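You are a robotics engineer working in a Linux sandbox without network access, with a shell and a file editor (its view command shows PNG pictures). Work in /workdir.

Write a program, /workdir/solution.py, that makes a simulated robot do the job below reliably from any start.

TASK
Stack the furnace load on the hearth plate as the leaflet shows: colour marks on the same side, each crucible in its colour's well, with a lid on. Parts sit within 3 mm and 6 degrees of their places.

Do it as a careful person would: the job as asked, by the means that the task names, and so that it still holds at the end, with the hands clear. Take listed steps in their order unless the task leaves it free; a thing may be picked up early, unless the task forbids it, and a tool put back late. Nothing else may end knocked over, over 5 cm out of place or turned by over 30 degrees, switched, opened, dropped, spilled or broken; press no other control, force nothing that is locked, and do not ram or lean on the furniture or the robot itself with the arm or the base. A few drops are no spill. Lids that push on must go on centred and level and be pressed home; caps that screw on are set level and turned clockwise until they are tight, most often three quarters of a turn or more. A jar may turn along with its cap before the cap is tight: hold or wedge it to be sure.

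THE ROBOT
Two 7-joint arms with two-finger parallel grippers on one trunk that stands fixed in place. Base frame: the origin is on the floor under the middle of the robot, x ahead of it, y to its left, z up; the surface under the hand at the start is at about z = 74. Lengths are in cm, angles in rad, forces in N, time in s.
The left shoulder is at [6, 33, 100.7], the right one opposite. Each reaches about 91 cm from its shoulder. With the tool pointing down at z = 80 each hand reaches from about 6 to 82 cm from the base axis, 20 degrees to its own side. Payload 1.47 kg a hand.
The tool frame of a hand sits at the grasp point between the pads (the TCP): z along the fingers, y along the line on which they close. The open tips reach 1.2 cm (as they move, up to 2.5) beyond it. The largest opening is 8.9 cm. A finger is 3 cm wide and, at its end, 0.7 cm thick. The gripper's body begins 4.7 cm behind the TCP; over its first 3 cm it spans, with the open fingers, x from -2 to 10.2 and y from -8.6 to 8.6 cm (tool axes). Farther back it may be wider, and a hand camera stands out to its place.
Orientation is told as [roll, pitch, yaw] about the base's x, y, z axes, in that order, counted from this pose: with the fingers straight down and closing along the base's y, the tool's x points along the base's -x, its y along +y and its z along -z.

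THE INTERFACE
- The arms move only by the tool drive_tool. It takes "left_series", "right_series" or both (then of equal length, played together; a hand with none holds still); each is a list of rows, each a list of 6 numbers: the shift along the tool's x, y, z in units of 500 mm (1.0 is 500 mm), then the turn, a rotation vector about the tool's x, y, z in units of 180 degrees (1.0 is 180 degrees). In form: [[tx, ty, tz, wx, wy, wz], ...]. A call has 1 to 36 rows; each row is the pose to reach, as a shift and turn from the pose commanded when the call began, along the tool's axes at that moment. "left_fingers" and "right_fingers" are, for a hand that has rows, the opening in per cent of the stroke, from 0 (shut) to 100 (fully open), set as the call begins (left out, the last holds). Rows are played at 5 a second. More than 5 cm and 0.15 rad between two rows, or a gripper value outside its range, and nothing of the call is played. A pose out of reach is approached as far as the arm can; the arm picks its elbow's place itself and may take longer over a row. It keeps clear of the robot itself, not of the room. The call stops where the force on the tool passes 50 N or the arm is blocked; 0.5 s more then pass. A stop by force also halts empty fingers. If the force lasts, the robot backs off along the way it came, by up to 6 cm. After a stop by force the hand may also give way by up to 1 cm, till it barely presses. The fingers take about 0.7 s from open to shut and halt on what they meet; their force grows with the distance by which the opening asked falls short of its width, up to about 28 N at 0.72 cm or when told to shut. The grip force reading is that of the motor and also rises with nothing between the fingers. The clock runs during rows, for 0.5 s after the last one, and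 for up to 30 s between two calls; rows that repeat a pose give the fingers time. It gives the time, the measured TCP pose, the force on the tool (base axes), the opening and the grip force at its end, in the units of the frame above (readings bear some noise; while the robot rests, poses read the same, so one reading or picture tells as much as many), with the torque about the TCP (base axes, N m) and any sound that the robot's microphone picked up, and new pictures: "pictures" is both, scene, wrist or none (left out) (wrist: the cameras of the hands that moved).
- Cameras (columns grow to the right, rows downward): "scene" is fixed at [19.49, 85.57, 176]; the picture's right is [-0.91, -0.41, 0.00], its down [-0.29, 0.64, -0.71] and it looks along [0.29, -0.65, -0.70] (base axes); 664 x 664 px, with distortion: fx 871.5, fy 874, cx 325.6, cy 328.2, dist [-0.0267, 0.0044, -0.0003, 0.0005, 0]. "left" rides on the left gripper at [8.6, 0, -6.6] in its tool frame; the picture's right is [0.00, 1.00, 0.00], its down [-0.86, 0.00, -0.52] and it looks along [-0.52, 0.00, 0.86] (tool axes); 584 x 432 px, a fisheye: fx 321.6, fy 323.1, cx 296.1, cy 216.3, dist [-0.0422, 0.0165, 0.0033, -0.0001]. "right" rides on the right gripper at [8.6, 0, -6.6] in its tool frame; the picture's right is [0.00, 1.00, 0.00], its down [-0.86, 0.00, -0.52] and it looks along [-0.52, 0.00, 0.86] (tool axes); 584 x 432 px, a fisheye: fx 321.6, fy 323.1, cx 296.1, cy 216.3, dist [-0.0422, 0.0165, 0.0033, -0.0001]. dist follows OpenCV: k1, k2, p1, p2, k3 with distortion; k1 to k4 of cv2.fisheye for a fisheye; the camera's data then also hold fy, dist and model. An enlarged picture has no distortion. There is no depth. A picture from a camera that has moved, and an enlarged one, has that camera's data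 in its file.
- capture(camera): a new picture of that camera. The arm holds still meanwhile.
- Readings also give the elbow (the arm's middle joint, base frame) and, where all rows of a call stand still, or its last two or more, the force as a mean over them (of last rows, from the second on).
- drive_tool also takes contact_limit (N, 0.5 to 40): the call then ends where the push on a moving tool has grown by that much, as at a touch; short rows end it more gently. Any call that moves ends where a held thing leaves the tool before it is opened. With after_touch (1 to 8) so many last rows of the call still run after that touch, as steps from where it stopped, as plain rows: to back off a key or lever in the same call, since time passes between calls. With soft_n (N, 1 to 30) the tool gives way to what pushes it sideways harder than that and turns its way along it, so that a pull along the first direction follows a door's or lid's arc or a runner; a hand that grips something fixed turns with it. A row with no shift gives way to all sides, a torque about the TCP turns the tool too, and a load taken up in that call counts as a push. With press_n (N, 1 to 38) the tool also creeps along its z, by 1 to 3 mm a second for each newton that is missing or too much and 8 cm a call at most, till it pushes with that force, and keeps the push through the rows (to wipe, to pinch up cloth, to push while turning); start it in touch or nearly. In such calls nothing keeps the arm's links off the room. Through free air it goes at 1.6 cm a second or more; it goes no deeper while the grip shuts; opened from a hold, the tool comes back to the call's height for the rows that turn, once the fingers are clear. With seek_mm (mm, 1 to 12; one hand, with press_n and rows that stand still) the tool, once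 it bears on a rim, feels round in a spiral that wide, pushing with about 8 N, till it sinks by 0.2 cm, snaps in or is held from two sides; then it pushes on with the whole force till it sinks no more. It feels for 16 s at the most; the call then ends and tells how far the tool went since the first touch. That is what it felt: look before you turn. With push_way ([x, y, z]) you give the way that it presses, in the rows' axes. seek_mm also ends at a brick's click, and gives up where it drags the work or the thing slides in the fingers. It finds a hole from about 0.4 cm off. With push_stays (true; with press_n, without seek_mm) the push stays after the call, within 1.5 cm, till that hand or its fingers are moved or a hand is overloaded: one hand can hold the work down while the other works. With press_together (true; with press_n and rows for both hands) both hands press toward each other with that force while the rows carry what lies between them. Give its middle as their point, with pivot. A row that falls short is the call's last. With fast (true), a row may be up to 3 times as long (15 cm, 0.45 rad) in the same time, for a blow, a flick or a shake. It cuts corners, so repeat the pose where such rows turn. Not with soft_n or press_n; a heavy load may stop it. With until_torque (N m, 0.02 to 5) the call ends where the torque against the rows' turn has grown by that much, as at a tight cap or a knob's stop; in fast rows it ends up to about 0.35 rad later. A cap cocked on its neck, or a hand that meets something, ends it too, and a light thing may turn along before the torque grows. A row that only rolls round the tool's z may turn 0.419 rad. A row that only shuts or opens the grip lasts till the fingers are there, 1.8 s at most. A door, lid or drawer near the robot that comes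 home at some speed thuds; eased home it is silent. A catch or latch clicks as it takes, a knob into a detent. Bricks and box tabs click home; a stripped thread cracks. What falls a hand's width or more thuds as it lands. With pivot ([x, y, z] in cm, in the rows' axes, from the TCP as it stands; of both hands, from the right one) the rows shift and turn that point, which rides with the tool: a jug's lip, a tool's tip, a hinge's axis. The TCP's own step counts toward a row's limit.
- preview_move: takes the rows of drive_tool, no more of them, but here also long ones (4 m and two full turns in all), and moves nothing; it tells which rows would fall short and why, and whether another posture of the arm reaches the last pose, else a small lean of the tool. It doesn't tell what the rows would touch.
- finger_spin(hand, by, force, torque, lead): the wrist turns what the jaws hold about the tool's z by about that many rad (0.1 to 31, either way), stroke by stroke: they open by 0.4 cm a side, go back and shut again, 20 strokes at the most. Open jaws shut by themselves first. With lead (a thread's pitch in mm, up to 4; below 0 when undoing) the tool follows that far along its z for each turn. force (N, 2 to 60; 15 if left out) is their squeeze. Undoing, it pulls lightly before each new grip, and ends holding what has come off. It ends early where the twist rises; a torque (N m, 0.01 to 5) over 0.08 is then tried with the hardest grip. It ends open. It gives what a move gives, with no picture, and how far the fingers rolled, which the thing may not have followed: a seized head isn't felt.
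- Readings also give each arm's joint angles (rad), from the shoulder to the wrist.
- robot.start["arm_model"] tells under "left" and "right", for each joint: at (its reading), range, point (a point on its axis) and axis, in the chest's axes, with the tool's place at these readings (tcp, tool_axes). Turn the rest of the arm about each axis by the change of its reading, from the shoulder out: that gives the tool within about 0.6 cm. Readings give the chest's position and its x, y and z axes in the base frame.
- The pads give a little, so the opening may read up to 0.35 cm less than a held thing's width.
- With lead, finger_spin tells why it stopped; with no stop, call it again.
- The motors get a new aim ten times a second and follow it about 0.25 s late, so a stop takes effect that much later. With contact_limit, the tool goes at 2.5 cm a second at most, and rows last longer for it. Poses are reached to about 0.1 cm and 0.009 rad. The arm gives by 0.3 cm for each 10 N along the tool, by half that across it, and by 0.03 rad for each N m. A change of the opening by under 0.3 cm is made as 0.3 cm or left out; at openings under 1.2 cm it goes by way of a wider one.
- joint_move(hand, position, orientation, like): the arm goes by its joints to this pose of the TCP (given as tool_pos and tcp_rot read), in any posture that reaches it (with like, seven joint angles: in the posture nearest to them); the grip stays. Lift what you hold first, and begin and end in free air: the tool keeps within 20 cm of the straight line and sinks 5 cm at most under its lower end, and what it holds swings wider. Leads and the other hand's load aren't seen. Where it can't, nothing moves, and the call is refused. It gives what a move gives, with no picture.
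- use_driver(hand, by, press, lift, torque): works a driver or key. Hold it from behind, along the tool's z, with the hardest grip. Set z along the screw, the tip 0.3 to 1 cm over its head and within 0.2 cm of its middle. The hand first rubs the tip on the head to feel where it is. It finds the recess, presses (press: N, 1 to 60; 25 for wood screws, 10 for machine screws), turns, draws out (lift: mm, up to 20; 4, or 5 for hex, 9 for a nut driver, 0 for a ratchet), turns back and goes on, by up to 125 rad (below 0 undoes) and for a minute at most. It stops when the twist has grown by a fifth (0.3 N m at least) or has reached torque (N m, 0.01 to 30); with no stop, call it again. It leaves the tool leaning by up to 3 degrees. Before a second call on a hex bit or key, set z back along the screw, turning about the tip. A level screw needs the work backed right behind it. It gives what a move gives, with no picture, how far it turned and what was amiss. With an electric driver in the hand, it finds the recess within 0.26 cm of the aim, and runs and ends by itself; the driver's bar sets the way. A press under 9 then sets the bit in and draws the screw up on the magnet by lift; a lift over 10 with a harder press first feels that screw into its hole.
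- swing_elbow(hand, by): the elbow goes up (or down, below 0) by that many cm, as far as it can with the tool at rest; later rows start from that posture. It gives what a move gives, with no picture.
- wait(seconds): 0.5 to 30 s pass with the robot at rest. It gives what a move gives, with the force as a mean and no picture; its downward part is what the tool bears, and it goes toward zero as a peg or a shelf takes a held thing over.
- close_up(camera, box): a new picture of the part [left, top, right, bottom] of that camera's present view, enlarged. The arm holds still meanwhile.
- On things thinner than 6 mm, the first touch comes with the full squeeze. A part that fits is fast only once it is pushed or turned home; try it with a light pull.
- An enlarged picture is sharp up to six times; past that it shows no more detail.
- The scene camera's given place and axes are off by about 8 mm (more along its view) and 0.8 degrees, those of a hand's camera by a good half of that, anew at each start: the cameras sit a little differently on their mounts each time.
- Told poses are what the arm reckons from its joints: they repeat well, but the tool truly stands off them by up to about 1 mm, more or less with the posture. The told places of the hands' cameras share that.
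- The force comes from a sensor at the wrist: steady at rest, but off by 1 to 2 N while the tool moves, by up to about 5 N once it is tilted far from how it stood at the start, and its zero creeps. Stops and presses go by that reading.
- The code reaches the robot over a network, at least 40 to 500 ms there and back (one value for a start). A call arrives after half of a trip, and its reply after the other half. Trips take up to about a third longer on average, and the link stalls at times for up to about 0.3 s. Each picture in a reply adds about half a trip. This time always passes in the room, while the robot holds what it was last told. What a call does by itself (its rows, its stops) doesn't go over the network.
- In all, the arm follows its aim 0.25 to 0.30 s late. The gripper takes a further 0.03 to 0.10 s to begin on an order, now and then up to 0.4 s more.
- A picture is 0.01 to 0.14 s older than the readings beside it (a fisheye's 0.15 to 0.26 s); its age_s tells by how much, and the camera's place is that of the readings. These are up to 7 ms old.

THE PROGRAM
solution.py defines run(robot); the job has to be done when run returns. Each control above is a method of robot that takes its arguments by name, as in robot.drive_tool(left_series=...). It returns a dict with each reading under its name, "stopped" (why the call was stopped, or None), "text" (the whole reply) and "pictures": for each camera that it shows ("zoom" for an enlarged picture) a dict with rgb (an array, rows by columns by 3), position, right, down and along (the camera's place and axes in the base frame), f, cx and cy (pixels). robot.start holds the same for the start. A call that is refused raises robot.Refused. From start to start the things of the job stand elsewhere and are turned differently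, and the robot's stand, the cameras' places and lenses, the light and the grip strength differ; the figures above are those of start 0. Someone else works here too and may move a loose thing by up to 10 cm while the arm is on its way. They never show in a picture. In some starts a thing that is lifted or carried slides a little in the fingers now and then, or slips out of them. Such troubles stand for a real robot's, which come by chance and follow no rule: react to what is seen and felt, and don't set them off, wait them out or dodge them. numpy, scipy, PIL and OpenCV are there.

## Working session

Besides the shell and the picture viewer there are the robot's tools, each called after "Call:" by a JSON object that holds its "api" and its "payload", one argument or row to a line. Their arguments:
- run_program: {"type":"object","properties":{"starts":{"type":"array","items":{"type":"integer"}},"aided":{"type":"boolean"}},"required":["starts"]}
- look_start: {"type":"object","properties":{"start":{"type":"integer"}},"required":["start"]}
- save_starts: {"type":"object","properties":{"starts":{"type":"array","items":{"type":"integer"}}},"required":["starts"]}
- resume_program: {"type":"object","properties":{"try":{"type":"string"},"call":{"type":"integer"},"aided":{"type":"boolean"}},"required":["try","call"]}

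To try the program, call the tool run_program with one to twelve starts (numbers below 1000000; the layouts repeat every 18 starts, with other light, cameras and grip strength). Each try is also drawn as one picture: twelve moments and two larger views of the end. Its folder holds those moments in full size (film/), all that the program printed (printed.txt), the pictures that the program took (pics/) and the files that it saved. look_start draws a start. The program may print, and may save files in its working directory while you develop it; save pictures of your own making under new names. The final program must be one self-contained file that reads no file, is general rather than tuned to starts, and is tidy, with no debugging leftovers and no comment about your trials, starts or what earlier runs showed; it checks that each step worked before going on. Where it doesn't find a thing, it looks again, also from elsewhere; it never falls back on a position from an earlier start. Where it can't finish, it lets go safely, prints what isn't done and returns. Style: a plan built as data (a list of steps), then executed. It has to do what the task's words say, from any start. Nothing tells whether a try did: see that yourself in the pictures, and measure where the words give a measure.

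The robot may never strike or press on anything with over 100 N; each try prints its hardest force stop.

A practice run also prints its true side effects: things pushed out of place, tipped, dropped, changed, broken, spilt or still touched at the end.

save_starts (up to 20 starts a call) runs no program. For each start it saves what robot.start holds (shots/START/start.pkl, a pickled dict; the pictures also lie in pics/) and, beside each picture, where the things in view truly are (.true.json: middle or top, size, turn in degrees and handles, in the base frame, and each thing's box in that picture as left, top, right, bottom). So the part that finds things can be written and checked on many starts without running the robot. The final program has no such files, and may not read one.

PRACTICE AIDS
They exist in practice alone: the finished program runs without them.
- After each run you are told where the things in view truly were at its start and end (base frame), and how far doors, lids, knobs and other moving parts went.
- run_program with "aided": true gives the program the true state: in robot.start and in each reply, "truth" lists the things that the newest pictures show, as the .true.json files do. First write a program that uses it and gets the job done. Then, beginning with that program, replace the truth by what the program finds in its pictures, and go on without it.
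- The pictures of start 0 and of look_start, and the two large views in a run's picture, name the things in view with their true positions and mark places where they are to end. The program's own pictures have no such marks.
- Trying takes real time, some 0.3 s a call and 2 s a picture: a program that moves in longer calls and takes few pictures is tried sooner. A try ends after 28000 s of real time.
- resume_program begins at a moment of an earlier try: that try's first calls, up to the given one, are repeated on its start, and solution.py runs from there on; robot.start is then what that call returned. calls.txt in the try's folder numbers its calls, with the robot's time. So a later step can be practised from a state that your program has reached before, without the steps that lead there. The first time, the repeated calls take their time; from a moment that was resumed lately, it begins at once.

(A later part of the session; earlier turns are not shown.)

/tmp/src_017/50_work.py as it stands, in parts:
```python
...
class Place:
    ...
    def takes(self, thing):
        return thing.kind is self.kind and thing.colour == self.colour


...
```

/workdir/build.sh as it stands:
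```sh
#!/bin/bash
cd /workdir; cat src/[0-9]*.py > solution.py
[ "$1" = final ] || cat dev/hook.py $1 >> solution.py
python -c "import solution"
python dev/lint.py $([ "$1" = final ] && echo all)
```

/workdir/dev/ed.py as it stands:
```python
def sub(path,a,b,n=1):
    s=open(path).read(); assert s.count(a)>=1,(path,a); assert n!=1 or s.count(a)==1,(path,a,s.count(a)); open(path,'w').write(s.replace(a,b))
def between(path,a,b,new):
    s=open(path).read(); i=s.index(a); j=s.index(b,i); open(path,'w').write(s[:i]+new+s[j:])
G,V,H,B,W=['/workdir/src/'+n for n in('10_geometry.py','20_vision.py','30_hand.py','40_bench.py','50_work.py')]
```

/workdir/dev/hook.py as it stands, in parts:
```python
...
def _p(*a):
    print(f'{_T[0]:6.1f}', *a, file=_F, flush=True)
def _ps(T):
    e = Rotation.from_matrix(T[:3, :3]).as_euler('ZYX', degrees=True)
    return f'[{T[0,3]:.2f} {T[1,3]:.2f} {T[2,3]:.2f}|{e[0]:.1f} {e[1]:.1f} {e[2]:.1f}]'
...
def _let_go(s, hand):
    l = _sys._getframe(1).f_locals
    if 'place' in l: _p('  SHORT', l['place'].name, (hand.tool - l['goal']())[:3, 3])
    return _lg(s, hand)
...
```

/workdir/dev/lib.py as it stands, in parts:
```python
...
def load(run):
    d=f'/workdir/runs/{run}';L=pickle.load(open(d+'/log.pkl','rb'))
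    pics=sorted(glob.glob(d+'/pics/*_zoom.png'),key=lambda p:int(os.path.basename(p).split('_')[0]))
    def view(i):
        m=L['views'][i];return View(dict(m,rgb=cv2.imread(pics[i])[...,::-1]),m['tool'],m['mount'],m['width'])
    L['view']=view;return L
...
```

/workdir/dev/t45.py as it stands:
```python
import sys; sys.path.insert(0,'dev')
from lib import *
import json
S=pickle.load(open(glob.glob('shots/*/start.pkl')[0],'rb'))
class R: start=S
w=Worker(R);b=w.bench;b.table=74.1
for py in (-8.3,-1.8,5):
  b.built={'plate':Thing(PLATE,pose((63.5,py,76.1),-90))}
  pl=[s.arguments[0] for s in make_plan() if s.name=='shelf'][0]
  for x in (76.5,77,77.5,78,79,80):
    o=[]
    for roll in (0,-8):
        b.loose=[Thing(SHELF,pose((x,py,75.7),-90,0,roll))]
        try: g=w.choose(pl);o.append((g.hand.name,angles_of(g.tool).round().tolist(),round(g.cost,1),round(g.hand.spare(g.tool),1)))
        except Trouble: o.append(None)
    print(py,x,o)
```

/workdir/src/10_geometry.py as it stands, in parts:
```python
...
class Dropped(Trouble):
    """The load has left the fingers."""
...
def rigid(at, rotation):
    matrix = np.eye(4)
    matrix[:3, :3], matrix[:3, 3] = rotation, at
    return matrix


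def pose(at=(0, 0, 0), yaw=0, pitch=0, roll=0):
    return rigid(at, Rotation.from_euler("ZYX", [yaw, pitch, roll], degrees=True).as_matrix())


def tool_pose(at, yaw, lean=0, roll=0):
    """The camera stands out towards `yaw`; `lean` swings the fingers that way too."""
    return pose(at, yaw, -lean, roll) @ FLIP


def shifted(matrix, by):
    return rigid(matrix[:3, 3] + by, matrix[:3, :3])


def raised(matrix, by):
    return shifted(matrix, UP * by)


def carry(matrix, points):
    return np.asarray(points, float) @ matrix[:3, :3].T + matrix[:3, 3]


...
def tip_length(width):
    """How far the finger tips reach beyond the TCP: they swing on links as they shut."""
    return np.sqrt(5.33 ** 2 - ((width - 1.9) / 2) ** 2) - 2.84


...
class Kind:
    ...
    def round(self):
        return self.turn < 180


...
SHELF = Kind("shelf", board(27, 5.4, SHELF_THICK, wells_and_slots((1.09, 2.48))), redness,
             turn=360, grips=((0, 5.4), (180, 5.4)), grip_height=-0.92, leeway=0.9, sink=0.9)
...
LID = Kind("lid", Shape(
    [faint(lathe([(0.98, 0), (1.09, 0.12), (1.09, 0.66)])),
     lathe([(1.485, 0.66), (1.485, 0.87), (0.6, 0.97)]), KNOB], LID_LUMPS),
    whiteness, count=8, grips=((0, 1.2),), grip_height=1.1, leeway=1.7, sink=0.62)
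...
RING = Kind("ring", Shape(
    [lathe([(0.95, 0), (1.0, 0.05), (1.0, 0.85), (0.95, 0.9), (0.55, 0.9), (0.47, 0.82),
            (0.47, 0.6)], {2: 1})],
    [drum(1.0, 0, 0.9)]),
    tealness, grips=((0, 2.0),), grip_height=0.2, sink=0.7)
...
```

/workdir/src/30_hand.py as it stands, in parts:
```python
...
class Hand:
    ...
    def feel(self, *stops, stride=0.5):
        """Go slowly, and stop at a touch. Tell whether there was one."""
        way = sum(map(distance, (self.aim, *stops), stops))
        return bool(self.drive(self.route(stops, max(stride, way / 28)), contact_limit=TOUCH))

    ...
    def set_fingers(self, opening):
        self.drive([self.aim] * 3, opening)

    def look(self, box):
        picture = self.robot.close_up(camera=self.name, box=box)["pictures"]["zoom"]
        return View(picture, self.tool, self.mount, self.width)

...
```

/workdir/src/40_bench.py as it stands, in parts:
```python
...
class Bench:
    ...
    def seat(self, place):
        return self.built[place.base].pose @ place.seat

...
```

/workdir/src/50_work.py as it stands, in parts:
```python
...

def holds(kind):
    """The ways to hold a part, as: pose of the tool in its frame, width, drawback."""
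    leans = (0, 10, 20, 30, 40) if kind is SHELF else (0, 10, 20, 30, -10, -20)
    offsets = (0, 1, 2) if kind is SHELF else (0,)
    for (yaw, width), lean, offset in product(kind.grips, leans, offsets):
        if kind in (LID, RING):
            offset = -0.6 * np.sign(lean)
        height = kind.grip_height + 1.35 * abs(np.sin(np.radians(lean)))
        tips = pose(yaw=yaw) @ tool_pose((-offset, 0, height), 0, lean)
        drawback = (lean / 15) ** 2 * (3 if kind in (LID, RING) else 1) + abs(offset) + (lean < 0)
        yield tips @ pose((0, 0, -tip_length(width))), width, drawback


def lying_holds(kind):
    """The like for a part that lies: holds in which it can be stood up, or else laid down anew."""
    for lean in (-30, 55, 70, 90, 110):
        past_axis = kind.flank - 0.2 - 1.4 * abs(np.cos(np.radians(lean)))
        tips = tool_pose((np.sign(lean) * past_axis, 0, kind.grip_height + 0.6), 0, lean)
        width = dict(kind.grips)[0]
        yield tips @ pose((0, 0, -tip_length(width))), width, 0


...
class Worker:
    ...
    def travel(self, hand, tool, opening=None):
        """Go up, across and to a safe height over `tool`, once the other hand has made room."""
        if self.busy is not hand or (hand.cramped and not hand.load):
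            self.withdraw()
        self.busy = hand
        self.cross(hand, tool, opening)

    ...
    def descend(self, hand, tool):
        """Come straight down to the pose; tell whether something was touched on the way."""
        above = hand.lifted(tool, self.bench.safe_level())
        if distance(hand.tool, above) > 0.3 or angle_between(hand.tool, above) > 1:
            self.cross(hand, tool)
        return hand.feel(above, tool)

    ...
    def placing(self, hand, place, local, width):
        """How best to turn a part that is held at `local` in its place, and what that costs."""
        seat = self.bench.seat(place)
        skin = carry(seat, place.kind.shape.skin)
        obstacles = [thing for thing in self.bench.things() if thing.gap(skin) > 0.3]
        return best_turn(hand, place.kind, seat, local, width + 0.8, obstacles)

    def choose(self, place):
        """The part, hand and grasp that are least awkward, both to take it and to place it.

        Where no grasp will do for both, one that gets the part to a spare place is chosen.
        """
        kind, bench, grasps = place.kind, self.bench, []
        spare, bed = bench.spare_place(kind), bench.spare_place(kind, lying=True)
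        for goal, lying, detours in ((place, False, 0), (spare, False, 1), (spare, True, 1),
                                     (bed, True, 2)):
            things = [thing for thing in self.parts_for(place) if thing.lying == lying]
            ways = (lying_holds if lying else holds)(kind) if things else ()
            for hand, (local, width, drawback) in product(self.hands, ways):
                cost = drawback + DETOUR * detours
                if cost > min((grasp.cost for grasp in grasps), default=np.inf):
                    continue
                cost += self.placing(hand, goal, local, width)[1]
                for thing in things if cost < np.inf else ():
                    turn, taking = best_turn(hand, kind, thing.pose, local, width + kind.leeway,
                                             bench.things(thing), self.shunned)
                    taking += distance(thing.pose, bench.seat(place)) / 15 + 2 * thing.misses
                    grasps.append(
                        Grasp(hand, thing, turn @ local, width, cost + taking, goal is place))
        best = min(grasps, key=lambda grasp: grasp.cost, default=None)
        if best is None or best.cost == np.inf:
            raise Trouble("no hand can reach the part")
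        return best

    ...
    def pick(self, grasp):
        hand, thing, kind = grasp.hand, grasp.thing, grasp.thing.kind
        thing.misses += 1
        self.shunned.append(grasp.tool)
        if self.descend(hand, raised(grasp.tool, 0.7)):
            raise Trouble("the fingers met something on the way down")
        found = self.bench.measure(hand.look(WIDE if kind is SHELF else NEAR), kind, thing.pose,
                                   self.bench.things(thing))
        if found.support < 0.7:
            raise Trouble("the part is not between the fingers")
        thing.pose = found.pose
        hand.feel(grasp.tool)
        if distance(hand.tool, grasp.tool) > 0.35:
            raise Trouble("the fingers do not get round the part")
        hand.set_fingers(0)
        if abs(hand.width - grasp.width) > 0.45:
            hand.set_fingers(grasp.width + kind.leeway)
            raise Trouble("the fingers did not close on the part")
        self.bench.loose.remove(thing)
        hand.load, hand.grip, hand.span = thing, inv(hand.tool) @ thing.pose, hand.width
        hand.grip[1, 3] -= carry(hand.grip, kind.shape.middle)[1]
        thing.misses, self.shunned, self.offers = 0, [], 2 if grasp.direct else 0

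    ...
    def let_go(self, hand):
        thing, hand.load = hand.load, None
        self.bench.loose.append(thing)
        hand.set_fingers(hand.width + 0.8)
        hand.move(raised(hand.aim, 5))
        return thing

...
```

View /workdir/v/a.png

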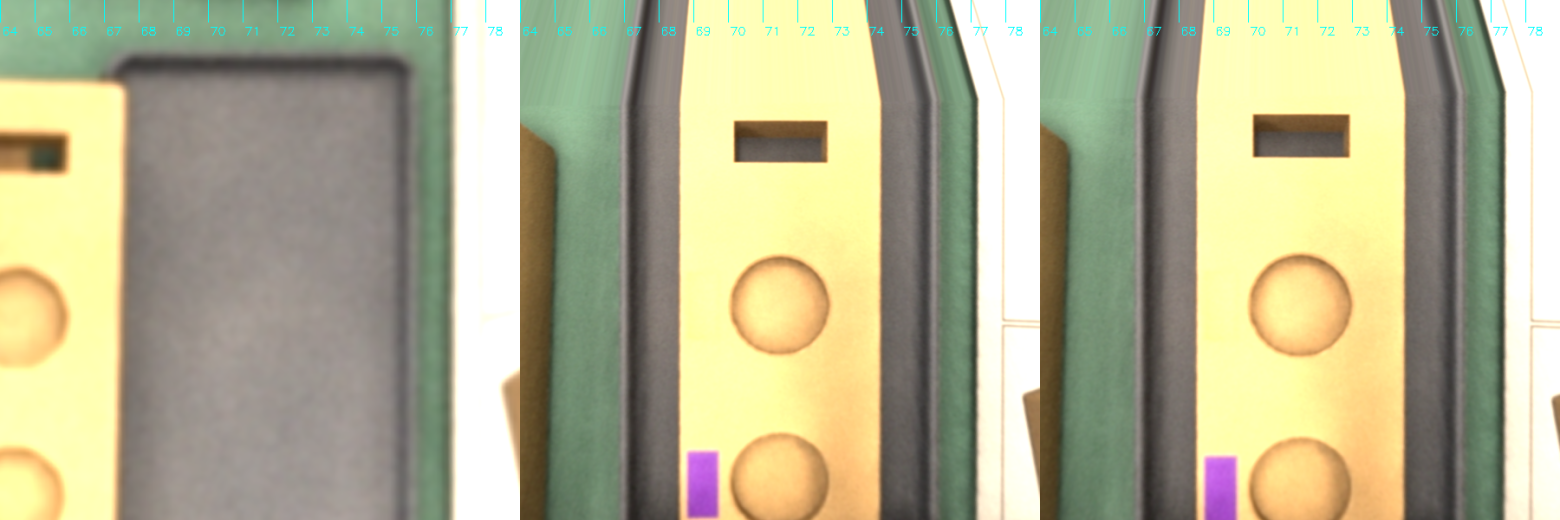

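```bash
cd /workdir && cat > /tmp/e.py <<'E'
import sys; sys.path.insert(0,'dev')
from ed import *
between(W,'''def holds(kind):''','''def lying_holds''','''def holds(kind):
    """The ways to hold a part, as: pose of the tool in its frame, width, drawback.

    Leaning, off its middle or askew, the hand reaches farther.
    """
    if kind is SHELF:
        variants = [*product((0, 10, 20, 30, 40), (0, 1, 2), (0,)),
                    *product((30, 40), (2,), (-10, -5, 5, 10))]
    else:
        variants = [(lean, -0.6 * np.sign(lean) * (kind in (LID, RING)), 0)
                    for lean in (0, 10, 20, 30, -10, -20)]
    for (yaw, width), (lean, offset, skew) in product(kind.grips, variants):
        height = kind.grip_height + 1.35 * abs(np.sin(np.radians(lean)))
        tips = pose(yaw=yaw) @ tool_pose((-offset, 0, height), skew, lean)
        drawback = (lean / 15) ** 2 * (3 if kind in (LID, RING) else 1) + (lean < 0)
        yield (tips @ pose((0, 0, -tip_length(width))), width + 0.02 * abs(skew),
               drawback + abs(offset) + abs(skew))


''')
sub(W,'''        if best is None or best.cost == np.inf:
''','''        if best is None or best.cost == np.inf:
            bench.loose = [thing for thing in bench.loose if not place.takes(thing)]
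''')
sub(W,'''grasp.tool) > 0.35:''','''grasp.tool) > min(0.1 + 0.25 * thing.misses, 0.75):''')
between(W,'''        hand.load, hand.grip, hand.span = thing''','''        thing.misses, self.shunned''','''        hand.take(thing)
''')
sub(H,'''    def look(self, box):''','''    def take(self, thing):
        """The fingers have shut on the thing, which centres it and turns it square to them."""
        grip = inv(self.tool) @ thing.pose
        if not thing.kind.round:
            across = max([*grip[:3, :3].T, *-grip[:3, :3].T], key=lambda axis: axis[1])
            grip = rigid(0, Rotation.align_vectors([(0, 1, 0)], [across])[0].as_matrix()) @ grip
        grip[1, 3] -= carry(grip, thing.kind.shape.middle)[1]
        self.load, self.grip, self.span = thing, grip, self.width

    def look(self, box):''')
E
python /tmp/e.py; python dev/t45.py | cut -c1-120; cat > dev/inj_small.py <<'E'

# ======== fault injection: drop small parts on their way, or seat them badly
_inj = dict(rng=None, seen=set())
_mp = make_plan
def make_plan():
    plan = _mp(); i = [s.name for s in plan].index('shelf')
    return plan[:i] + plan[-1:]
def _rng(s):
    _inj['rng'] = _inj['rng'] or np.random.default_rng(int(abs(s.robot.start['left_tool_pos'][0]) * 1000))
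    return _inj['rng']
_lower = Worker.lower
def _drop(s, hand, place):
    rng = _rng(s)
    if place.name not in _inj['seen']:
        _inj['seen'].add(place.name)
        u = rng.uniform()
        turn, _ = s.placing(hand, place, inv(hand.grip), hand.width)
        goal = s.bench.seat(place) @ turn @ inv(hand.grip)
        if u < P_DROP:
            k = rng.uniform(0, 1) ** 1.5
            s.travel(hand, shifted(goal, k * (hand.tool - goal)[:3, 3] * [1, 1, 0]))
            _p('!! INJECT drop', place.name, round(k, 2), _ps(hand.load.pose))
            hand.load = None; hand.set_fingers(hand.width + .6); hand.set_fingers(0)
            raise Dropped('injected')
        if u < P_DROP + P_SEAT:
            a = rng.uniform(0, 7); d = rng.uniform(.3, .7) * np.array([np.cos(a), np.sin(a), 0])
            s.travel(hand, goal); s.descend(hand, raised(shifted(goal, d), place.kind.sink + .5))
            hand.feel(raised(hand.aim, -1), stride=.2)
            _p('!! INJECT seat', place.name, d)
            thing = s.let_go(hand); thing.pose = s.bench.seat(place) @ turn
            return thing
    return _lower(s, hand, place)
Worker.lower = _drop
def _execute(self, plan):
    failures = Counter()
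    while step := next((step for step in plan if step.name not in self.done), None):
        try:
            if step.action != 'put' or step.arguments[0].base in self.bench.built: getattr(self, step.action)(*step.arguments)
            self.done.add(step.name)
        except (Trouble, self.robot.Refused) as trouble:
            failures[step.name] += 3 if 'not found' in str(trouble) else 1
            if failures[step.name] >= 6: print('LOST', step.name, trouble); _p('!! LOST', step.name); self.done.add(step.name)
Worker.execute = _execute
E
cp dev/inj_small.py /tmp/i.py; echo "P_DROP, P_SEAT = 0, .6" >> /tmp/i.py; ./build.sh /tmp/i.py
```

```text
-8.3 76.5 [('right', [90.0, -30.0, 0.0], np.float64(7.1), np.float64(1.0)), ('right', [74.0, -38.0, 10.0], np.float64(22
-8.3 77 [('right', [90.0, -30.0, 0.0], np.float64(9.3), np.float64(0.8)), ('right', [74.0, -38.0, 10.0], np.float64(22.3
-8.3 77.5 [('right', [90.0, -40.0, 0.0], np.float64(11.4), np.float64(0.5)), ('right', [74.0, -38.0, 10.0], np.float64(2
-8.3 78 [('right', [85.0, -30.0, -0.0], np.float64(14.1), np.float64(0.9)), None]
-8.3 79 [('right', [85.0, -40.0, -0.0], np.float64(17.3), np.float64(0.5)), None]
-8.3 80 [('right', [80.0, -40.0, 0.0], np.float64(22.0), np.float64(0.9)), None]
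-1.8 76.5 [('right', [90.0, -40.0, 0.0], np.float64(11.1), np.float64(0.5)), ('right', [74.0, -38.0, 10.0], np.float64(2
-1.8 77 [('right', [85.0, -30.0, -0.0], np.float64(14.0), np.float64(0.7)), None]
-1.8 77.5 [('right', [85.0, -40.0, -0.0], np.float64(16.7), np.float64(1.1)), None]
-1.8 78 [('right', [85.0, -40.0, -0.0], np.float64(17.1), np.float64(0.6)), None]
-1.8 79 [('right', [80.0, -40.0, 0.0], np.float64(21.8), np.float64(1.0)), None]
-1.8 80 [None, None]
5 76.5 [('left', [-90.0, -30.0, -0.0], np.float64(9.2), np.float64(0.8)), ('left', [-74.0, -38.0, -10.0], np.float64(22.
5 77 [('left', [-90.0, -40.0, -0.0], np.float64(10.3), np.float64(0.4)), ('left', [-74.0, -38.0, -10.0], np.float64(22.5
5 77.5 [('left', [-85.0, -30.0, 0.0], np.float64(14.0), np.float64(0.9)), None]
5 78 [('left', [-85.0, -40.0, 0.0], np.float64(16.8), np.float64(1.2)), None]
5 79 [('left', [-80.0, -40.0, 0.0], np.float64(21.5), np.float64(1.5)), None]
5 80 [('left', [-80.0, -40.0, 0.0], np.float64(22.2), np.float64(0.5)), None]
```

Call:
{"api": "run_program", "payload": {
  "starts": [1,3,6]
}}

```text
start 1: the program ran to its end; ended at 244 s after 84 calls; force stops 0; side effects: none; picture: runs/021_start1/film.png
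truly, at the start (base frame, cm): hearth plate middle [56.5, -7.3, 75.5], turned -95.0 degrees; kiln shelf middle [69.3, -6.9, 75.1], turned -89.0 degrees; kiln prop middle [70.8, 25.7, 78.4], turned -90.0 degrees; kiln prop middle [69.7, -42.0, 78.4], turned -93.0 degrees; firing ring middle [65.0, 31.9, 75.0], turned -90.0 degrees; red powder crucible middle [65.4, 12.0, 76.4], turned -148.0 degrees; crucible lid middle [53.3, 15.9, 75.1], turned 174.0 degrees; green powder crucible middle [65.3, 21.1, 76.4], turned 180.0 degrees; crucible lid middle [53.2, 26.7, 75.1], turned -61.0 degrees; yellow powder crucible middle [63.9, -41.7, 76.4], turned -93.0 degrees; crucible lid middle [71.2, 19.3, 75.5], turned -90.0 degrees; blue powder crucible middle [58.4, -28.6, 76.4], turned -93.0 degrees; crucible lid middle [60.2, 17.8, 75.5], turned -9.0 degrees; black powder crucible middle [58.7, 24.0, 76.4], turned 110.0 degrees; crucible lid middle [57.7, -41.4, 75.5], turned -93.0 degrees; pink powder crucible middle [65.0, 25.7, 76.4], turned -90.0 degrees
truly, at the end (base frame, cm): hearth plate middle [56.5, -7.3, 75.5], turned -95.0 degrees; kiln shelf middle [69.3, -6.9, 75.1], turned -89.0 degrees; kiln prop middle [57.5, 4.2, 79.2], turned -94.0 degrees; kiln prop middle [44.6, -6.3, 78.0], turned -94.0 degrees; firing ring middle [65.0, 31.9, 75.0], turned -90.0 degrees; red powder crucible middle [65.4, 12.0, 76.4], turned -148.0 degrees; crucible lid middle [53.3, 15.9, 75.1], turned 174.0 degrees; green powder crucible middle [65.3, 21.1, 76.4], turned 180.0 degrees; crucible lid middle [53.2, 26.7, 75.1], turned -61.0 degrees; yellow powder crucible middle [63.9, -41.7, 76.4], turned -93.0 degrees; crucible lid middle [71.2, 19.3, 75.5], turned -90.0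 degrees; blue powder crucible middle [58.4, -28.6, 76.4], turned -93.0 degrees; crucible lid middle [60.2, 17.8, 75.5], turned -9.0 degrees; black powder crucible middle [58.7, 24.0, 76.4], turned 110.0 degrees; crucible lid middle [57.7, -41.4, 75.5], turned -93.0 degrees; pink powder crucible middle [65.0, 25.7, 76.4], turned -90.0 degrees
Giving up ('numpy.ndarray' object is not callable). Not done: second prop, firing ring, red crucible, green crucible, yellow crucible, blue crucible, lid of the red crucible, lid of the green crucible, lid of the yellow crucible, lid of the blue crucible, inspect the lower tier, take the hands away

start 3: the program ran to its end; ended at 159 s after 61 calls; force stops 0; side effects: none; picture: runs/021_start3/film.png
truly, at the start (base frame, cm): hearth plate middle [56.5, -2.0, 75.5], turned 71.0 degrees; kiln shelf middle [71.5, -3.0, 75.1], turned -90.0 degrees; kiln prop middle [70.8, 30.7, 78.4], turned -90.0 degrees; kiln prop middle [68.7, -35.8, 78.4], turned -90.0 degrees; firing ring middle [65.0, 36.9, 75.0], turned -90.0 degrees; red powder crucible middle [57.9, 17.9, 76.4], turned -161.0 degrees; crucible lid middle [58.8, 24.3, 75.5], turned -90.0 degrees; green powder crucible middle [58.8, 30.7, 76.4], turned -90.0 degrees; crucible lid middle [53.2, 23.7, 75.1], turned 23.0 degrees; yellow powder crucible middle [62.9, -35.8, 76.4], turned -90.0 degrees; crucible lid middle [71.2, 24.3, 75.5], turned -90.0 degrees; blue powder crucible middle [56.7, -23.0, 76.4], turned -90.0 degrees; crucible lid middle [71.2, 17.9, 75.5], turned -90.0 degrees; black powder crucible middle [64.7, 16.3, 76.4], turned -114.0 degrees; crucible lid middle [56.7, -35.8, 75.5], turned -90.0 degrees; pink powder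 crucible middle [65.0, 30.7, 76.4], turned -90.0 degrees
truly, at the end (base frame, cm): hearth plate middle [56.5, -2.0, 75.5], turned 71.0 degrees; kiln shelf middle [71.5, -3.0, 75.1], turned -90.0 degrees; kiln prop middle [70.8, 30.7, 78.4], turned -90.0 degrees; kiln prop middle [45.1, 1.9, 78.0], turned -109.0 degrees; firing ring middle [65.0, 36.9, 75.0], turned -90.0 degrees; red powder crucible middle [57.9, 17.9, 76.4], turned -161.0 degrees; crucible lid middle [58.8, 24.3, 75.5], turned -90.0 degrees; green powder crucible middle [58.8, 30.7, 76.4], turned -90.0 degrees; crucible lid middle [53.2, 23.7, 75.1], turned 23.0 degrees; yellow powder crucible middle [62.9, -35.8, 76.4], turned -90.0 degrees; crucible lid middle [71.2, 24.3, 75.5], turned -90.0 degrees; blue powder crucible middle [56.7, -23.0, 76.4], turned -90.0 degrees; crucible lid middle [71.2, 17.9, 75.5], turned -90.0 degrees; black powder crucible middle [64.7, 16.3, 76.4], turned -114.0 degrees; crucible lid middle [56.7, -35.8, 75.5], turned -90.0 degrees; pink powder crucible middle [65.0, 30.7, 76.4], turned -90.0 degrees
Giving up ('numpy.ndarray' object is not callable). Not done: first prop, second prop, firing ring, red crucible, green crucible, yellow crucible, blue crucible, lid of the red crucible, lid of the green crucible, lid of the yellow crucible, lid of the blue crucible, inspect the lower tier, take the hands away

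start 6: the program ran to its end; ended at 162 s after 59 calls; force stops 0; side effects: none; picture: runs/021_start6/film.png
truly, at the start (base frame, cm): hearth plate middle [57.9, 0.7, 75.5], turned -84.0 degrees; kiln shelf middle [71.5, 2.0, 75.1], turned -90.0 degrees; kiln prop middle [69.4, 35.3, 78.4], turned -149.0 degrees; kiln prop middle [69.9, -32.7, 78.4], turned -89.0 degrees; firing ring middle [65.0, 41.9, 75.0], turned -90.0 degrees; red powder crucible middle [65.0, 29.3, 76.4], turned -90.0 degrees; crucible lid middle [60.0, 30.3, 75.5], turned -73.0 degrees; green powder crucible middle [53.2, 28.3, 76.0], turned -158.0 degrees; crucible lid middle [59.4, 23.1, 75.5], turned -164.0 degrees; yellow powder crucible middle [64.1, -32.8, 76.4], turned -89.0 degrees; crucible lid middle [72.9, 26.6, 75.5], turned -163.0 degrees; blue powder crucible middle [57.6, -20.1, 76.4], turned -89.0 degrees; crucible lid middle [65.4, 23.5, 75.5], turned 75.0 degrees; black powder crucible middle [53.7, 33.8, 76.0], turned 126.0 degrees; crucible lid middle [57.9, -32.9, 75.5], turned -89.0 degrees; pink powder crucible middle [65.0, 35.7, 76.4], turned -90.0 degrees
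truly, at the end (base frame, cm): hearth plate middle [57.9, 0.7, 75.5], turned -84.0 degrees; kiln shelf middle [71.5, 2.0, 75.1], turned -90.0 degrees; kiln prop middle [46.0, -0.6, 78.0], turned -84.0 degrees; kiln prop middle [69.9, -32.7, 78.4], turned -89.0 degrees; red powder crucible middle [65.0, 29.3, 76.4], turned -90.0 degrees; crucible lid middle [60.0, 30.3, 75.5], turned -73.0 degrees; green powder crucible middle [53.2, 28.3, 76.0], turned -158.0 degrees; crucible lid middle [59.4, 23.1, 75.5], turned -164.0 degrees; yellow powder crucible middle [64.1, -32.8, 76.4], turned -89.0 degrees; crucible lid middle [72.9, 26.6, 75.5], turned -163.0 degrees; blue powder crucible middle [57.6, -20.1, 76.4], turned -89.0 degrees; crucible lid middle [65.4, 23.5, 75.5], turned 75.0 degrees; black powder crucible middle [53.7, 33.8, 76.0], turned 126.0 degrees; crucible lid middle [57.9, -32.9, 75.5], turned -89.0 degrees; pink powder crucible middle [65.0, 35.7, 76.4], turned -90.0 degrees; crucible lid middle [63.8, -20.0, 75.5], turned -89.0 degrees
Giving up ('numpy.ndarray' object is not callable). Not done: first prop, second prop, firing ring, red crucible, green crucible, yellow crucible, blue crucible, lid of the red crucible, lid of the green crucible, lid of the yellow crucible, lid of the blue crucible, inspect the lower tier, take the hands away
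```

```bash
cd /workdir && sed -i "s/if 'place' in l: _p/if callable(l.get('goal')): _p/" dev/hook.py && cp dev/inj_small.py /tmp/i.py; echo "P_DROP, P_SEAT = 0, .6" >> /tmp/i.py; ./build.sh /tmp/i.py
```

```text
(no output)
```

Call:
{"api": "run_program", "payload": {
  "starts": [1,3,6]
}}

```text
start 1: the program ran to its end; ended at 1203 s after 464 calls; force stops 0; side effects: none; picture: runs/022_start1/film.png
truly, at the start (base frame, cm): hearth plate middle [56.5, -7.3, 75.5], turned -95.0 degrees; kiln shelf middle [69.3, -6.9, 75.1], turned -89.0 degrees; kiln prop middle [70.8, 25.7, 78.4], turned -90.0 degrees; kiln prop middle [69.7, -42.0, 78.4], turned -93.0 degrees; firing ring middle [65.0, 31.9, 75.0], turned -90.0 degrees; red powder crucible middle [65.4, 12.0, 76.4], turned -148.0 degrees; crucible lid middle [53.3, 15.9, 75.1], turned 174.0 degrees; green powder crucible middle [65.3, 21.1, 76.4], turned 180.0 degrees; crucible lid middle [53.2, 26.7, 75.1], turned -61.0 degrees; yellow powder crucible middle [63.9, -41.7, 76.4], turned -93.0 degrees; crucible lid middle [71.2, 19.3, 75.5], turned -90.0 degrees; blue powder crucible middle [58.4, -28.6, 76.4], turned -93.0 degrees; crucible lid middle [60.2, 17.8, 75.5], turned -9.0 degrees; black powder crucible middle [58.7, 24.0, 76.4], turned 110.0 degrees; crucible lid middle [57.7, -41.4, 75.5], turned -93.0 degrees; pink powder crucible middle [65.0, 25.7, 76.4], turned -90.0 degrees
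truly, at the end (base frame, cm): hearth plate middle [56.5, -7.3, 75.5], turned -95.0 degrees; kiln shelf middle [69.3, -6.9, 75.1], turned -89.0 degrees; kiln prop middle [57.5, 4.3, 79.2], turned -95.0 degrees; kiln prop middle [55.5, -18.8, 79.2], turned -95.0 degrees; firing ring middle [52.9, -7.0, 76.6], turned -175.0 degrees; red powder crucible middle [57.1, -0.2, 77.5], turned 147.0 degrees; crucible lid middle [56.5, 0.3, 80.2], turned -178.0 degrees; green powder crucible middle [56.7, -4.8, 77.5], turned 127.0 degrees; crucible lid middle [53.2, 26.7, 75.1], turned -61.0 degrees; yellow powder crucible middle [56.3, -9.7, 77.5], turned 15.0 degrees; crucible lid middle [71.2, 19.3, 75.5], turned -90.0 degrees; blue powder crucible middle [55.9, -14.4, 77.5], turned -20.0 degrees; crucible lid middle [56.7, -4.9, 79.6], turned -26.0 degrees; black powder crucible middle [58.7, 24.0, 76.4], turned 110.0 degrees; crucible lid middle [57.7, -41.4, 75.5], turned -93.0 degrees; pink powder crucible middle [65.0, 25.7, 76.4], turned -90.0 degrees
LOST lid of the red crucible the part met something on the way down
LOST lid of the yellow crucible the part met something on the way down

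start 3: the program ran to its end; ended at 811 s after 374 calls; force stops 0; side effects: none; picture: runs/022_start3/film.png
truly, at the start (base frame, cm): hearth plate middle [56.5, -2.0, 75.5], turned 71.0 degrees; kiln shelf middle [71.5, -3.0, 75.1], turned -90.0 degrees; kiln prop middle [70.8, 30.7, 78.4], turned -90.0 degrees; kiln prop middle [68.7, -35.8, 78.4], turned -90.0 degrees; firing ring middle [65.0, 36.9, 75.0], turned -90.0 degrees; red powder crucible middle [57.9, 17.9, 76.4], turned -161.0 degrees; crucible lid middle [58.8, 24.3, 75.5], turned -90.0 degrees; green powder crucible middle [58.8, 30.7, 76.4], turned -90.0 degrees; crucible lid middle [53.2, 23.7, 75.1], turned 23.0 degrees; yellow powder crucible middle [62.9, -35.8, 76.4], turned -90.0 degrees; crucible lid middle [71.2, 24.3, 75.5], turned -90.0 degrees; blue powder crucible middle [56.7, -23.0, 76.4], turned -90.0 degrees; crucible lid middle [71.2, 17.9, 75.5], turned -90.0 degrees; black powder crucible middle [64.7, 16.3, 76.4], turned -114.0 degrees; crucible lid middle [56.7, -35.8, 75.5], turned -90.0 degrees; pink powder crucible middle [65.0, 30.7, 76.4], turned -90.0 degrees
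truly, at the end (base frame, cm): hearth plate middle [56.5, -2.0, 75.5], turned 71.0 degrees; kiln shelf middle [71.5, -3.0, 75.1], turned -90.0 degrees; kiln prop middle [60.2, 9.0, 79.2], turned -108.0 degrees; kiln prop middle [56.4, -14.2, 78.1], turned -109.0 degrees; firing ring middle [59.8, -3.1, 76.6], turned -122.0 degrees; red powder crucible middle [54.3, -8.8, 77.5], turned 162.0 degrees; crucible lid middle [58.8, 24.3, 75.5], turned -90.0 degrees; green powder crucible middle [55.7, -4.3, 77.5], turned -48.0 degrees; crucible lid middle [53.2, 23.7, 75.1], turned 23.0 degrees; yellow powder crucible middle [57.3, 0.2, 77.5], turned -53.0 degrees; crucible lid middle [71.2, 24.3, 75.5], turned -90.0 degrees; blue powder crucible middle [58.9, 4.8, 77.5], turned -39.0 degrees; crucible lid middle [58.9, 4.8, 79.6], turned -137.0 degrees; black powder crucible middle [64.7, 16.3, 76.4], turned -114.0 degrees; crucible lid middle [56.7, -35.8, 75.5], turned -90.0 degrees; pink powder crucible middle [65.0, 30.7, 76.4], turned -90.0 degrees
LOST first prop the part met something on the way down
LOST lid of the green crucible the part met something on the way down

start 6: the program ran to its end; ended at 1194 s after 319 calls; force stops 0; side effects: fl green is still touched; picture: runs/022_start6/film.png
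truly, at the start (base frame, cm): hearth plate middle [57.9, 0.7, 75.5], turned -84.0 degrees; kiln shelf middle [71.5, 2.0, 75.1], turned -90.0 degrees; kiln prop middle [69.4, 35.3, 78.4], turned -149.0 degrees; kiln prop middle [69.9, -32.7, 78.4], turned -89.0 degrees; firing ring middle [65.0, 41.9, 75.0], turned -90.0 degrees; red powder crucible middle [65.0, 29.3, 76.4], turned -90.0 degrees; crucible lid middle [60.0, 30.3, 75.5], turned -73.0 degrees; green powder crucible middle [53.2, 28.3, 76.0], turned -158.0 degrees; crucible lid middle [59.4, 23.1, 75.5], turned -164.0 degrees; yellow powder crucible middle [64.1, -32.8, 76.4], turned -89.0 degrees; crucible lid middle [72.9, 26.6, 75.5], turned -163.0 degrees; blue powder crucible middle [57.6, -20.1, 76.4], turned -89.0 degrees; crucible lid middle [65.4, 23.5, 75.5], turned 75.0 degrees; black powder crucible middle [53.7, 33.8, 76.0], turned 126.0 degrees; crucible lid middle [57.9, -32.9, 75.5], turned -89.0 degrees; pink powder crucible middle [65.0, 35.7, 76.4], turned -90.0 degrees
truly, at the end (base frame, cm): hearth plate middle [57.9, 0.7, 75.5], turned -84.0 degrees; kiln shelf middle [71.5, 2.0, 75.1], turned -90.0 degrees; kiln prop middle [56.7, 12.2, 79.2], turned 97.0 degrees; kiln prop middle [55.1, -11.3, 78.1], turned -85.0 degrees; firing ring middle [54.3, 0.3, 76.6], turned -128.0 degrees; red powder crucible middle [46.0, -0.7, 76.0], turned 53.0 degrees; crucible lid middle [60.0, 30.3, 75.5], turned -73.0 degrees; green powder crucible middle [52.1, 60.0, 95.6], turned -171.0 degrees; crucible lid middle [59.4, 23.1, 75.5], turned -164.0 degrees; yellow powder crucible middle [64.1, -32.8, 76.4], turned -89.0 degrees; crucible lid middle [72.9, 26.6, 75.5], turned -163.0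 degrees; blue powder crucible middle [57.6, -20.1, 76.4], turned -89.0 degrees; crucible lid middle [65.4, 23.5, 75.5], turned 75.0 degrees; black powder crucible middle [53.7, 33.8, 76.0], turned 126.0 degrees; crucible lid middle [57.9, -32.9, 75.5], turned -89.0 degrees; pink powder crucible middle [65.0, 35.7, 76.4], turned -90.0 degrees
LOST second prop the part is not between the fingers
LOST red crucible the left arm fell short
LOST green crucible the left arm fell short
LOST yellow crucible the left arm fell short
LOST blue crucible the left arm fell short
```

```bash
cd /workdir && cat > dev/ev.sh <<'E'
#!/bin/bash
# events of a run: dev/ev.sh 022_start1 [from pattern] [lines]
awk "/${2:-STEP}/{f=1} f" /workdir/runs/$1/out.txt | grep "!!\|SITS.*False\|SITS.*None\|grasp\|refresh\|STEP" | grep -v "!! put the .* does not sit\|!! confirm\|sight_load" | sed 's/ \+/ /g; s/-0\.0\b/0/g; s/ 0\.0\b/ 0/g' | cut -c1-150 | head -${3:-60}
E
chmod +x dev/ev.sh; dev/ev.sh 022_start1 INJECT 62 | grep -v "STEP"
```

```text
 214.8 !! INJECT seat second prop [-0.09 -0.43 0. ]
 218.7 SITS second prop False [0.16 -0.16 -0.01|179.5 2.2 1.5] s0.27 sh0.89
 221.5 SITS second prop False [-0.01 -0.30 -0.01|180.0 1.0 3.6] s0.22 sh0.79
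 225.8 SITS second prop False [-0.22 -0.25 -0.01|178.3 -1.9 3.1] s0.47 sh0.82
 225.8 grasp right True [55.37 -18.63 75.31|83.7 -1.9 3.1] tool [-6. 3. 2.] w 1.6 cost 1.4
 230.2 v24 refresh gone prop(55.4,-18.6,t4) new
 237.6 v25 refresh gone new prop(55.4,-19.7,t90)
 237.6 grasp right False [55.45 -19.73 77.09|-90.9 90.0 -175.9] tool [85. 20. -0.] w 3.8 cost 23.0
 269.0 grasp right False [56.06 -12.84 76.93|75.3 90.0 170.5] tool [-95. 20. 0.] w 3.8 cost 26.4
 282.1 grasp right False [55.49 -19.84 76.93|-105.6 90.0 169.7] tool [85. 20. 0.] w 3.8 cost 25.3
 291.9 grasp right False [56.04 -12.88 76.92|77.6 90.0 172.7] tool [-95. 20. 0.] w 3.8 cost 26.5
 302.9 grasp right False [55.46 -19.83 76.92|-98.6 90.0 176.6] tool [85. 20. 0.] w 3.8 cost 25.4
 313.0 grasp right False [56.07 -12.87 76.93|87.5 90.0 -177.3] tool [-95. 20. -0.] w 3.8 cost 26.4
 324.8 grasp right False [55.48 -19.87 76.90|-90.3 90.0 -175.1] tool [85. 20. -0.] w 3.8 cost 25.5
 347.3 !! set aside
 364.7 grasp right True [44.61 -6.30 74.15|85.4 -0.1 0.1] tool [-5. 0. 0.] w 1.6 cost 1.3
 401.2 grasp left True [64.91 31.93 74.50|0.1 0 0] tool [0. 0. 0.] w 2.0 cost 2.7
 438.1 !! INJECT seat firing ring [0.16 0.32 0. ]
 441.6 SITS firing ring False [-0.04 -0.00 -0.00|60.0 -0.7 3.1] s0.26 sh0.92
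 446.7 SITS firing ring False [-0.01 0.09 -0.00|60.0 -0.7 3.1] s0.41 sh0.87
 450.9 SITS firing ring False [0.05 -0.03 0.02|59.9 0.7 1.8] s0.43 sh1.00
 450.9 grasp right True [52.85 -7.02 76.10|-34.6 0.7 1.8] tool [70. -2. 0.] w 2.0 cost 6.9
 471.3 !! put the fingers met something on the way down
 471.3 grasp left True [52.78 -6.77 76.21|-33.9 -4.3 -18.3] tool [-110. -9. -1.] w 2.0 cost 11.5
 493.9 !! put the part is not between the fingers
 493.9 grasp left True [52.96 -6.80 76.38|-32.4 -6.9 -23.5] tool [-109. -34. 1.] w 2.0 cost 15.1
 508.9 !! put the part is not between the fingers
 508.9 grasp right True [52.96 -6.78 76.37|-29.5 -5.9 -22.2] tool [74. 3. -0.] w 2.0 cost 17.6
 560.2 grasp left True [65.45 11.91 74.46|-0.1 0.4 0.1] tool [-15. 0. 0.] w 2.7 cost 1.3
 604.5 grasp left True [65.34 21.12 74.54|0 0 0] tool [-60. -0. 0.] w 2.7 cost 2.9
 637.0 !! INJECT seat green crucible [0.56 0.2 0. ]
 640.5 SITS green crucible False [-0.09 0.09 -0.01|30.1 -0.1 4.9] s0.37 sh0.85
 645.7 SITS green crucible False [-0.11 0.12 0.06|30.2 -0.5 8.8] s0.51 sh0.87
 649.9 SITS green crucible False [-0.14 0.31 0.35|29.9 -0.2 15.7] s0.96 sh0.99
 649.9 grasp right True [57.02 -4.83 75.95|-64.7 -0.2 15.7] tool [ 41. -15. -4.] w 2.7 cost 2.7
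 691.8 grasp right True [64.04 -41.68 74.46|-0.4 0 0] tool [-15. 0. -0.] w 2.7 cost 3.0
 707.3 !! put the part is not between the fingers
 707.3 grasp right True [63.82 -41.70 74.40|-1.4 0 0] tool [14. -0. 0.] w 2.7 cost 5.1
 713.7 v71 refresh gone yellow(63.8,-41.7,t0) new yellow(70.7,-41.6,t0)
 713.7 grasp right True [70.73 -41.61 74.50|-0.7 0 0] tool [-1. -0. -0.] w 2.7 cost 3.2
 752.9 grasp right True [58.38 -28.71 74.43|-1.3 0 0] tool [-1. 0. -0.] w 2.7 cost 1.4
 792.1 grasp right True [53.26 15.85 74.08|0 0 0] tool [45. -0. -0.] w 1.2 cost 1.2
 821.9 !! INJECT seat lid of the red crucible [-0.43 0.38 0. ]
 826.0 SITS lid of the red crucible False [-0.14 0.07 -0.00|75.1 2.0 7.3] s0.70 sh1.00
 830.0 SITS lid of the red crucible False [-0.17 0.01 0.01|75.0 4.9 13.4] s0.70 sh1.00
 834.2 SITS lid of the red crucible False [-0.14 0.03 -0.01|74.5 1.9 9.7] s0.78 sh1.00
 834.2 grasp left True [60.18 17.83 74.39|0.1 0 0] tool [-15. 0. 0.] w 1.2 cost 1.4
 867.6 !! put the part met something on the way down
```

```bash
cd /workdir && dev/ev.sh 022_start3 INJECT 16| grep -v "STEP"; echo; dev/ev.sh 022_start6 INJECT 44| grep -v "STEP"
```

```text
 146.4 !! INJECT seat first prop [-0.44 0.27 0. ]
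 149.1 SITS first prop False [0.07 -0.24 0.01|0.1 -0.9 -0.9] s0.30 sh0.90
 150.6 SITS first prop False [-0.00 -1.36 0.09|0.1 -0.4 -11.9] s0.43 sh0.93
 153.9 SITS first prop False [0.18 -1.38 0.11|0.2 -2.0 -11.6] s0.14 sh0.77
 153.9 grasp left True [54.23 -13.23 75.55|71.8 -2.0 -11.6] tool [-19. -12. 2.] w 1.6 cost 1.5
 162.8 v19 refresh gone prop(54.2,-13.2,t12) new
 162.8 grasp left True [70.85 30.78 74.26|89.4 0 0] tool [-1. -0. -0.] w 1.6 cost 3.2
 190.7 !! put the part met something on the way down
 196.1 !! put the part met something on the way down
 196.1 !! set aside
 209.1 grasp left True [45.01 1.86 74.28|71.5 0 0] tool [-18. 0. 0.] w 1.6 cost 1.2
 225.4 !! put the part met something on the way down

 148.7 !! INJECT seat first prop [-0.35 -0.11 0. ]
 151.6 SITS first prop False [0.31 0.01 0.06|0.7 -4.0 -0.5] s0.24 sh0.83
 153.8 SITS first prop False [0.34 0.06 0.12|-1.3 -4.5 -0.6] s0.31 sh0.77
 157.2 SITS first prop False [-0.01 0.51 0.25|-0.3 -0.3 1.0] s0.63 sh0.80
 157.2 grasp left True [57.11 12.30 75.65|-84.0 -0.3 1.0] tool [ 6. -1. -0.] w 1.6 cost 1.4
 183.8 grasp right True [69.90 -32.67 74.62|91.5 0 0] tool [ 2. -0. -0.] w 1.6 cost 1.6
 215.1 !! INJECT seat second prop [0.51 0.32 0. ]
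 217.9 SITS second prop False [-0.03 -0.59 0.05|179.4 0.7 2.6] s0.46 sh0.91
 220.1 SITS second prop False [0.11 -0.53 0.03|177.4 1.4 1.2] s0.37 sh0.79
 223.5 SITS second prop False [0.43 -0.92 0.07|176.6 2.5 4.0] s0.25 sh0.79
 223.5 grasp right True [58.31 -11.38 75.53|93.0 2.5 4.0] tool [ 3. 4. -2.] w 1.6 cost 1.4
 227.3 v29 refresh gone prop(58.3,-11.4,t5) new
 275.2 v31 refresh gone lid(59.5,30.0,t2) new lid(60.0,30.3,t0) prop(52.0,12.2,t3)
 275.2 grasp right True [51.97 12.25 83.50|6.2 -3.0 -0.5] tool [96. 1. -3.] w 1.6 cost 2.1
 309.9 v32 refresh gone prop(52.0,12.2,t3) new
 721.0 !! put the part was not found
 752.4 v45 refresh gone new prop(56.4,13.9,t6)
 752.4 grasp left True [56.40 13.87 76.66|96.2 0.9 -5.5] tool [-87. -31. 6.] w 3.8 cost 10.4
 777.4 !! put the part is not between the fingers
 777.4 grasp left True [56.40 13.87 76.66|96.2 0.9 -5.5] tool [-87. -31. 6.] w 3.8 cost 15.4
 785.5 !! put the part is not between the fingers
 785.5 !! LOST second prop
 785.5 grasp left True [65.01 41.93 74.60|-0.4 0 0] tool [30. -0. 0.] w 2.0 cost 2.9
 793.6 grasp left True [64.97 41.86 74.62|-0.3 0 0] tool [-0. 0. 0.] w 2.0 cost 2.9
 835.0 grasp left True [64.98 29.18 74.63|-1.0 0 0] tool [-1. -0. -0.] w 2.7 cost 1.8
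 864.6 !! INJECT seat red crucible [ 0.38 -0.53 0. ]
 867.5 SITS red crucible False [-0.24 0.04 -0.12|15.1 0.6 2.3] s0.35 sh0.85
 870.3 SITS red crucible False [0.18 0.25 -0.06|14.8 -7.8 3.9] s0.37 sh0.85
 873.8 SITS red crucible False [-0.15 0.01 -0.09|15.0 -0.5 -1.2] s0.43 sh0.86
 873.8 grasp left True [57.08 7.98 75.70|-68.7 -0.5 -1.2] tool [-69. -1. -1.] w 2.7 cost 3.3
 879.6 v61 refresh gone red(57.1,8.0,t1) new
 886.5 v62 refresh gone prop(56.4,13.9,t6) new
 926.1 v63 refresh gone new red(57.6,6.8,t76)
 926.1 grasp right False [57.56 6.76 77.29|114.8 75.9 -9.9] tool [126. -34. -3.] w 2.7 cost 48.1
 975.1 !! set aside
 995.0 grasp left False [45.80 1.15 75.42|-83.1 88.0 0.6] tool [-84. 33. 0.] w 2.7 cost 21.1
```

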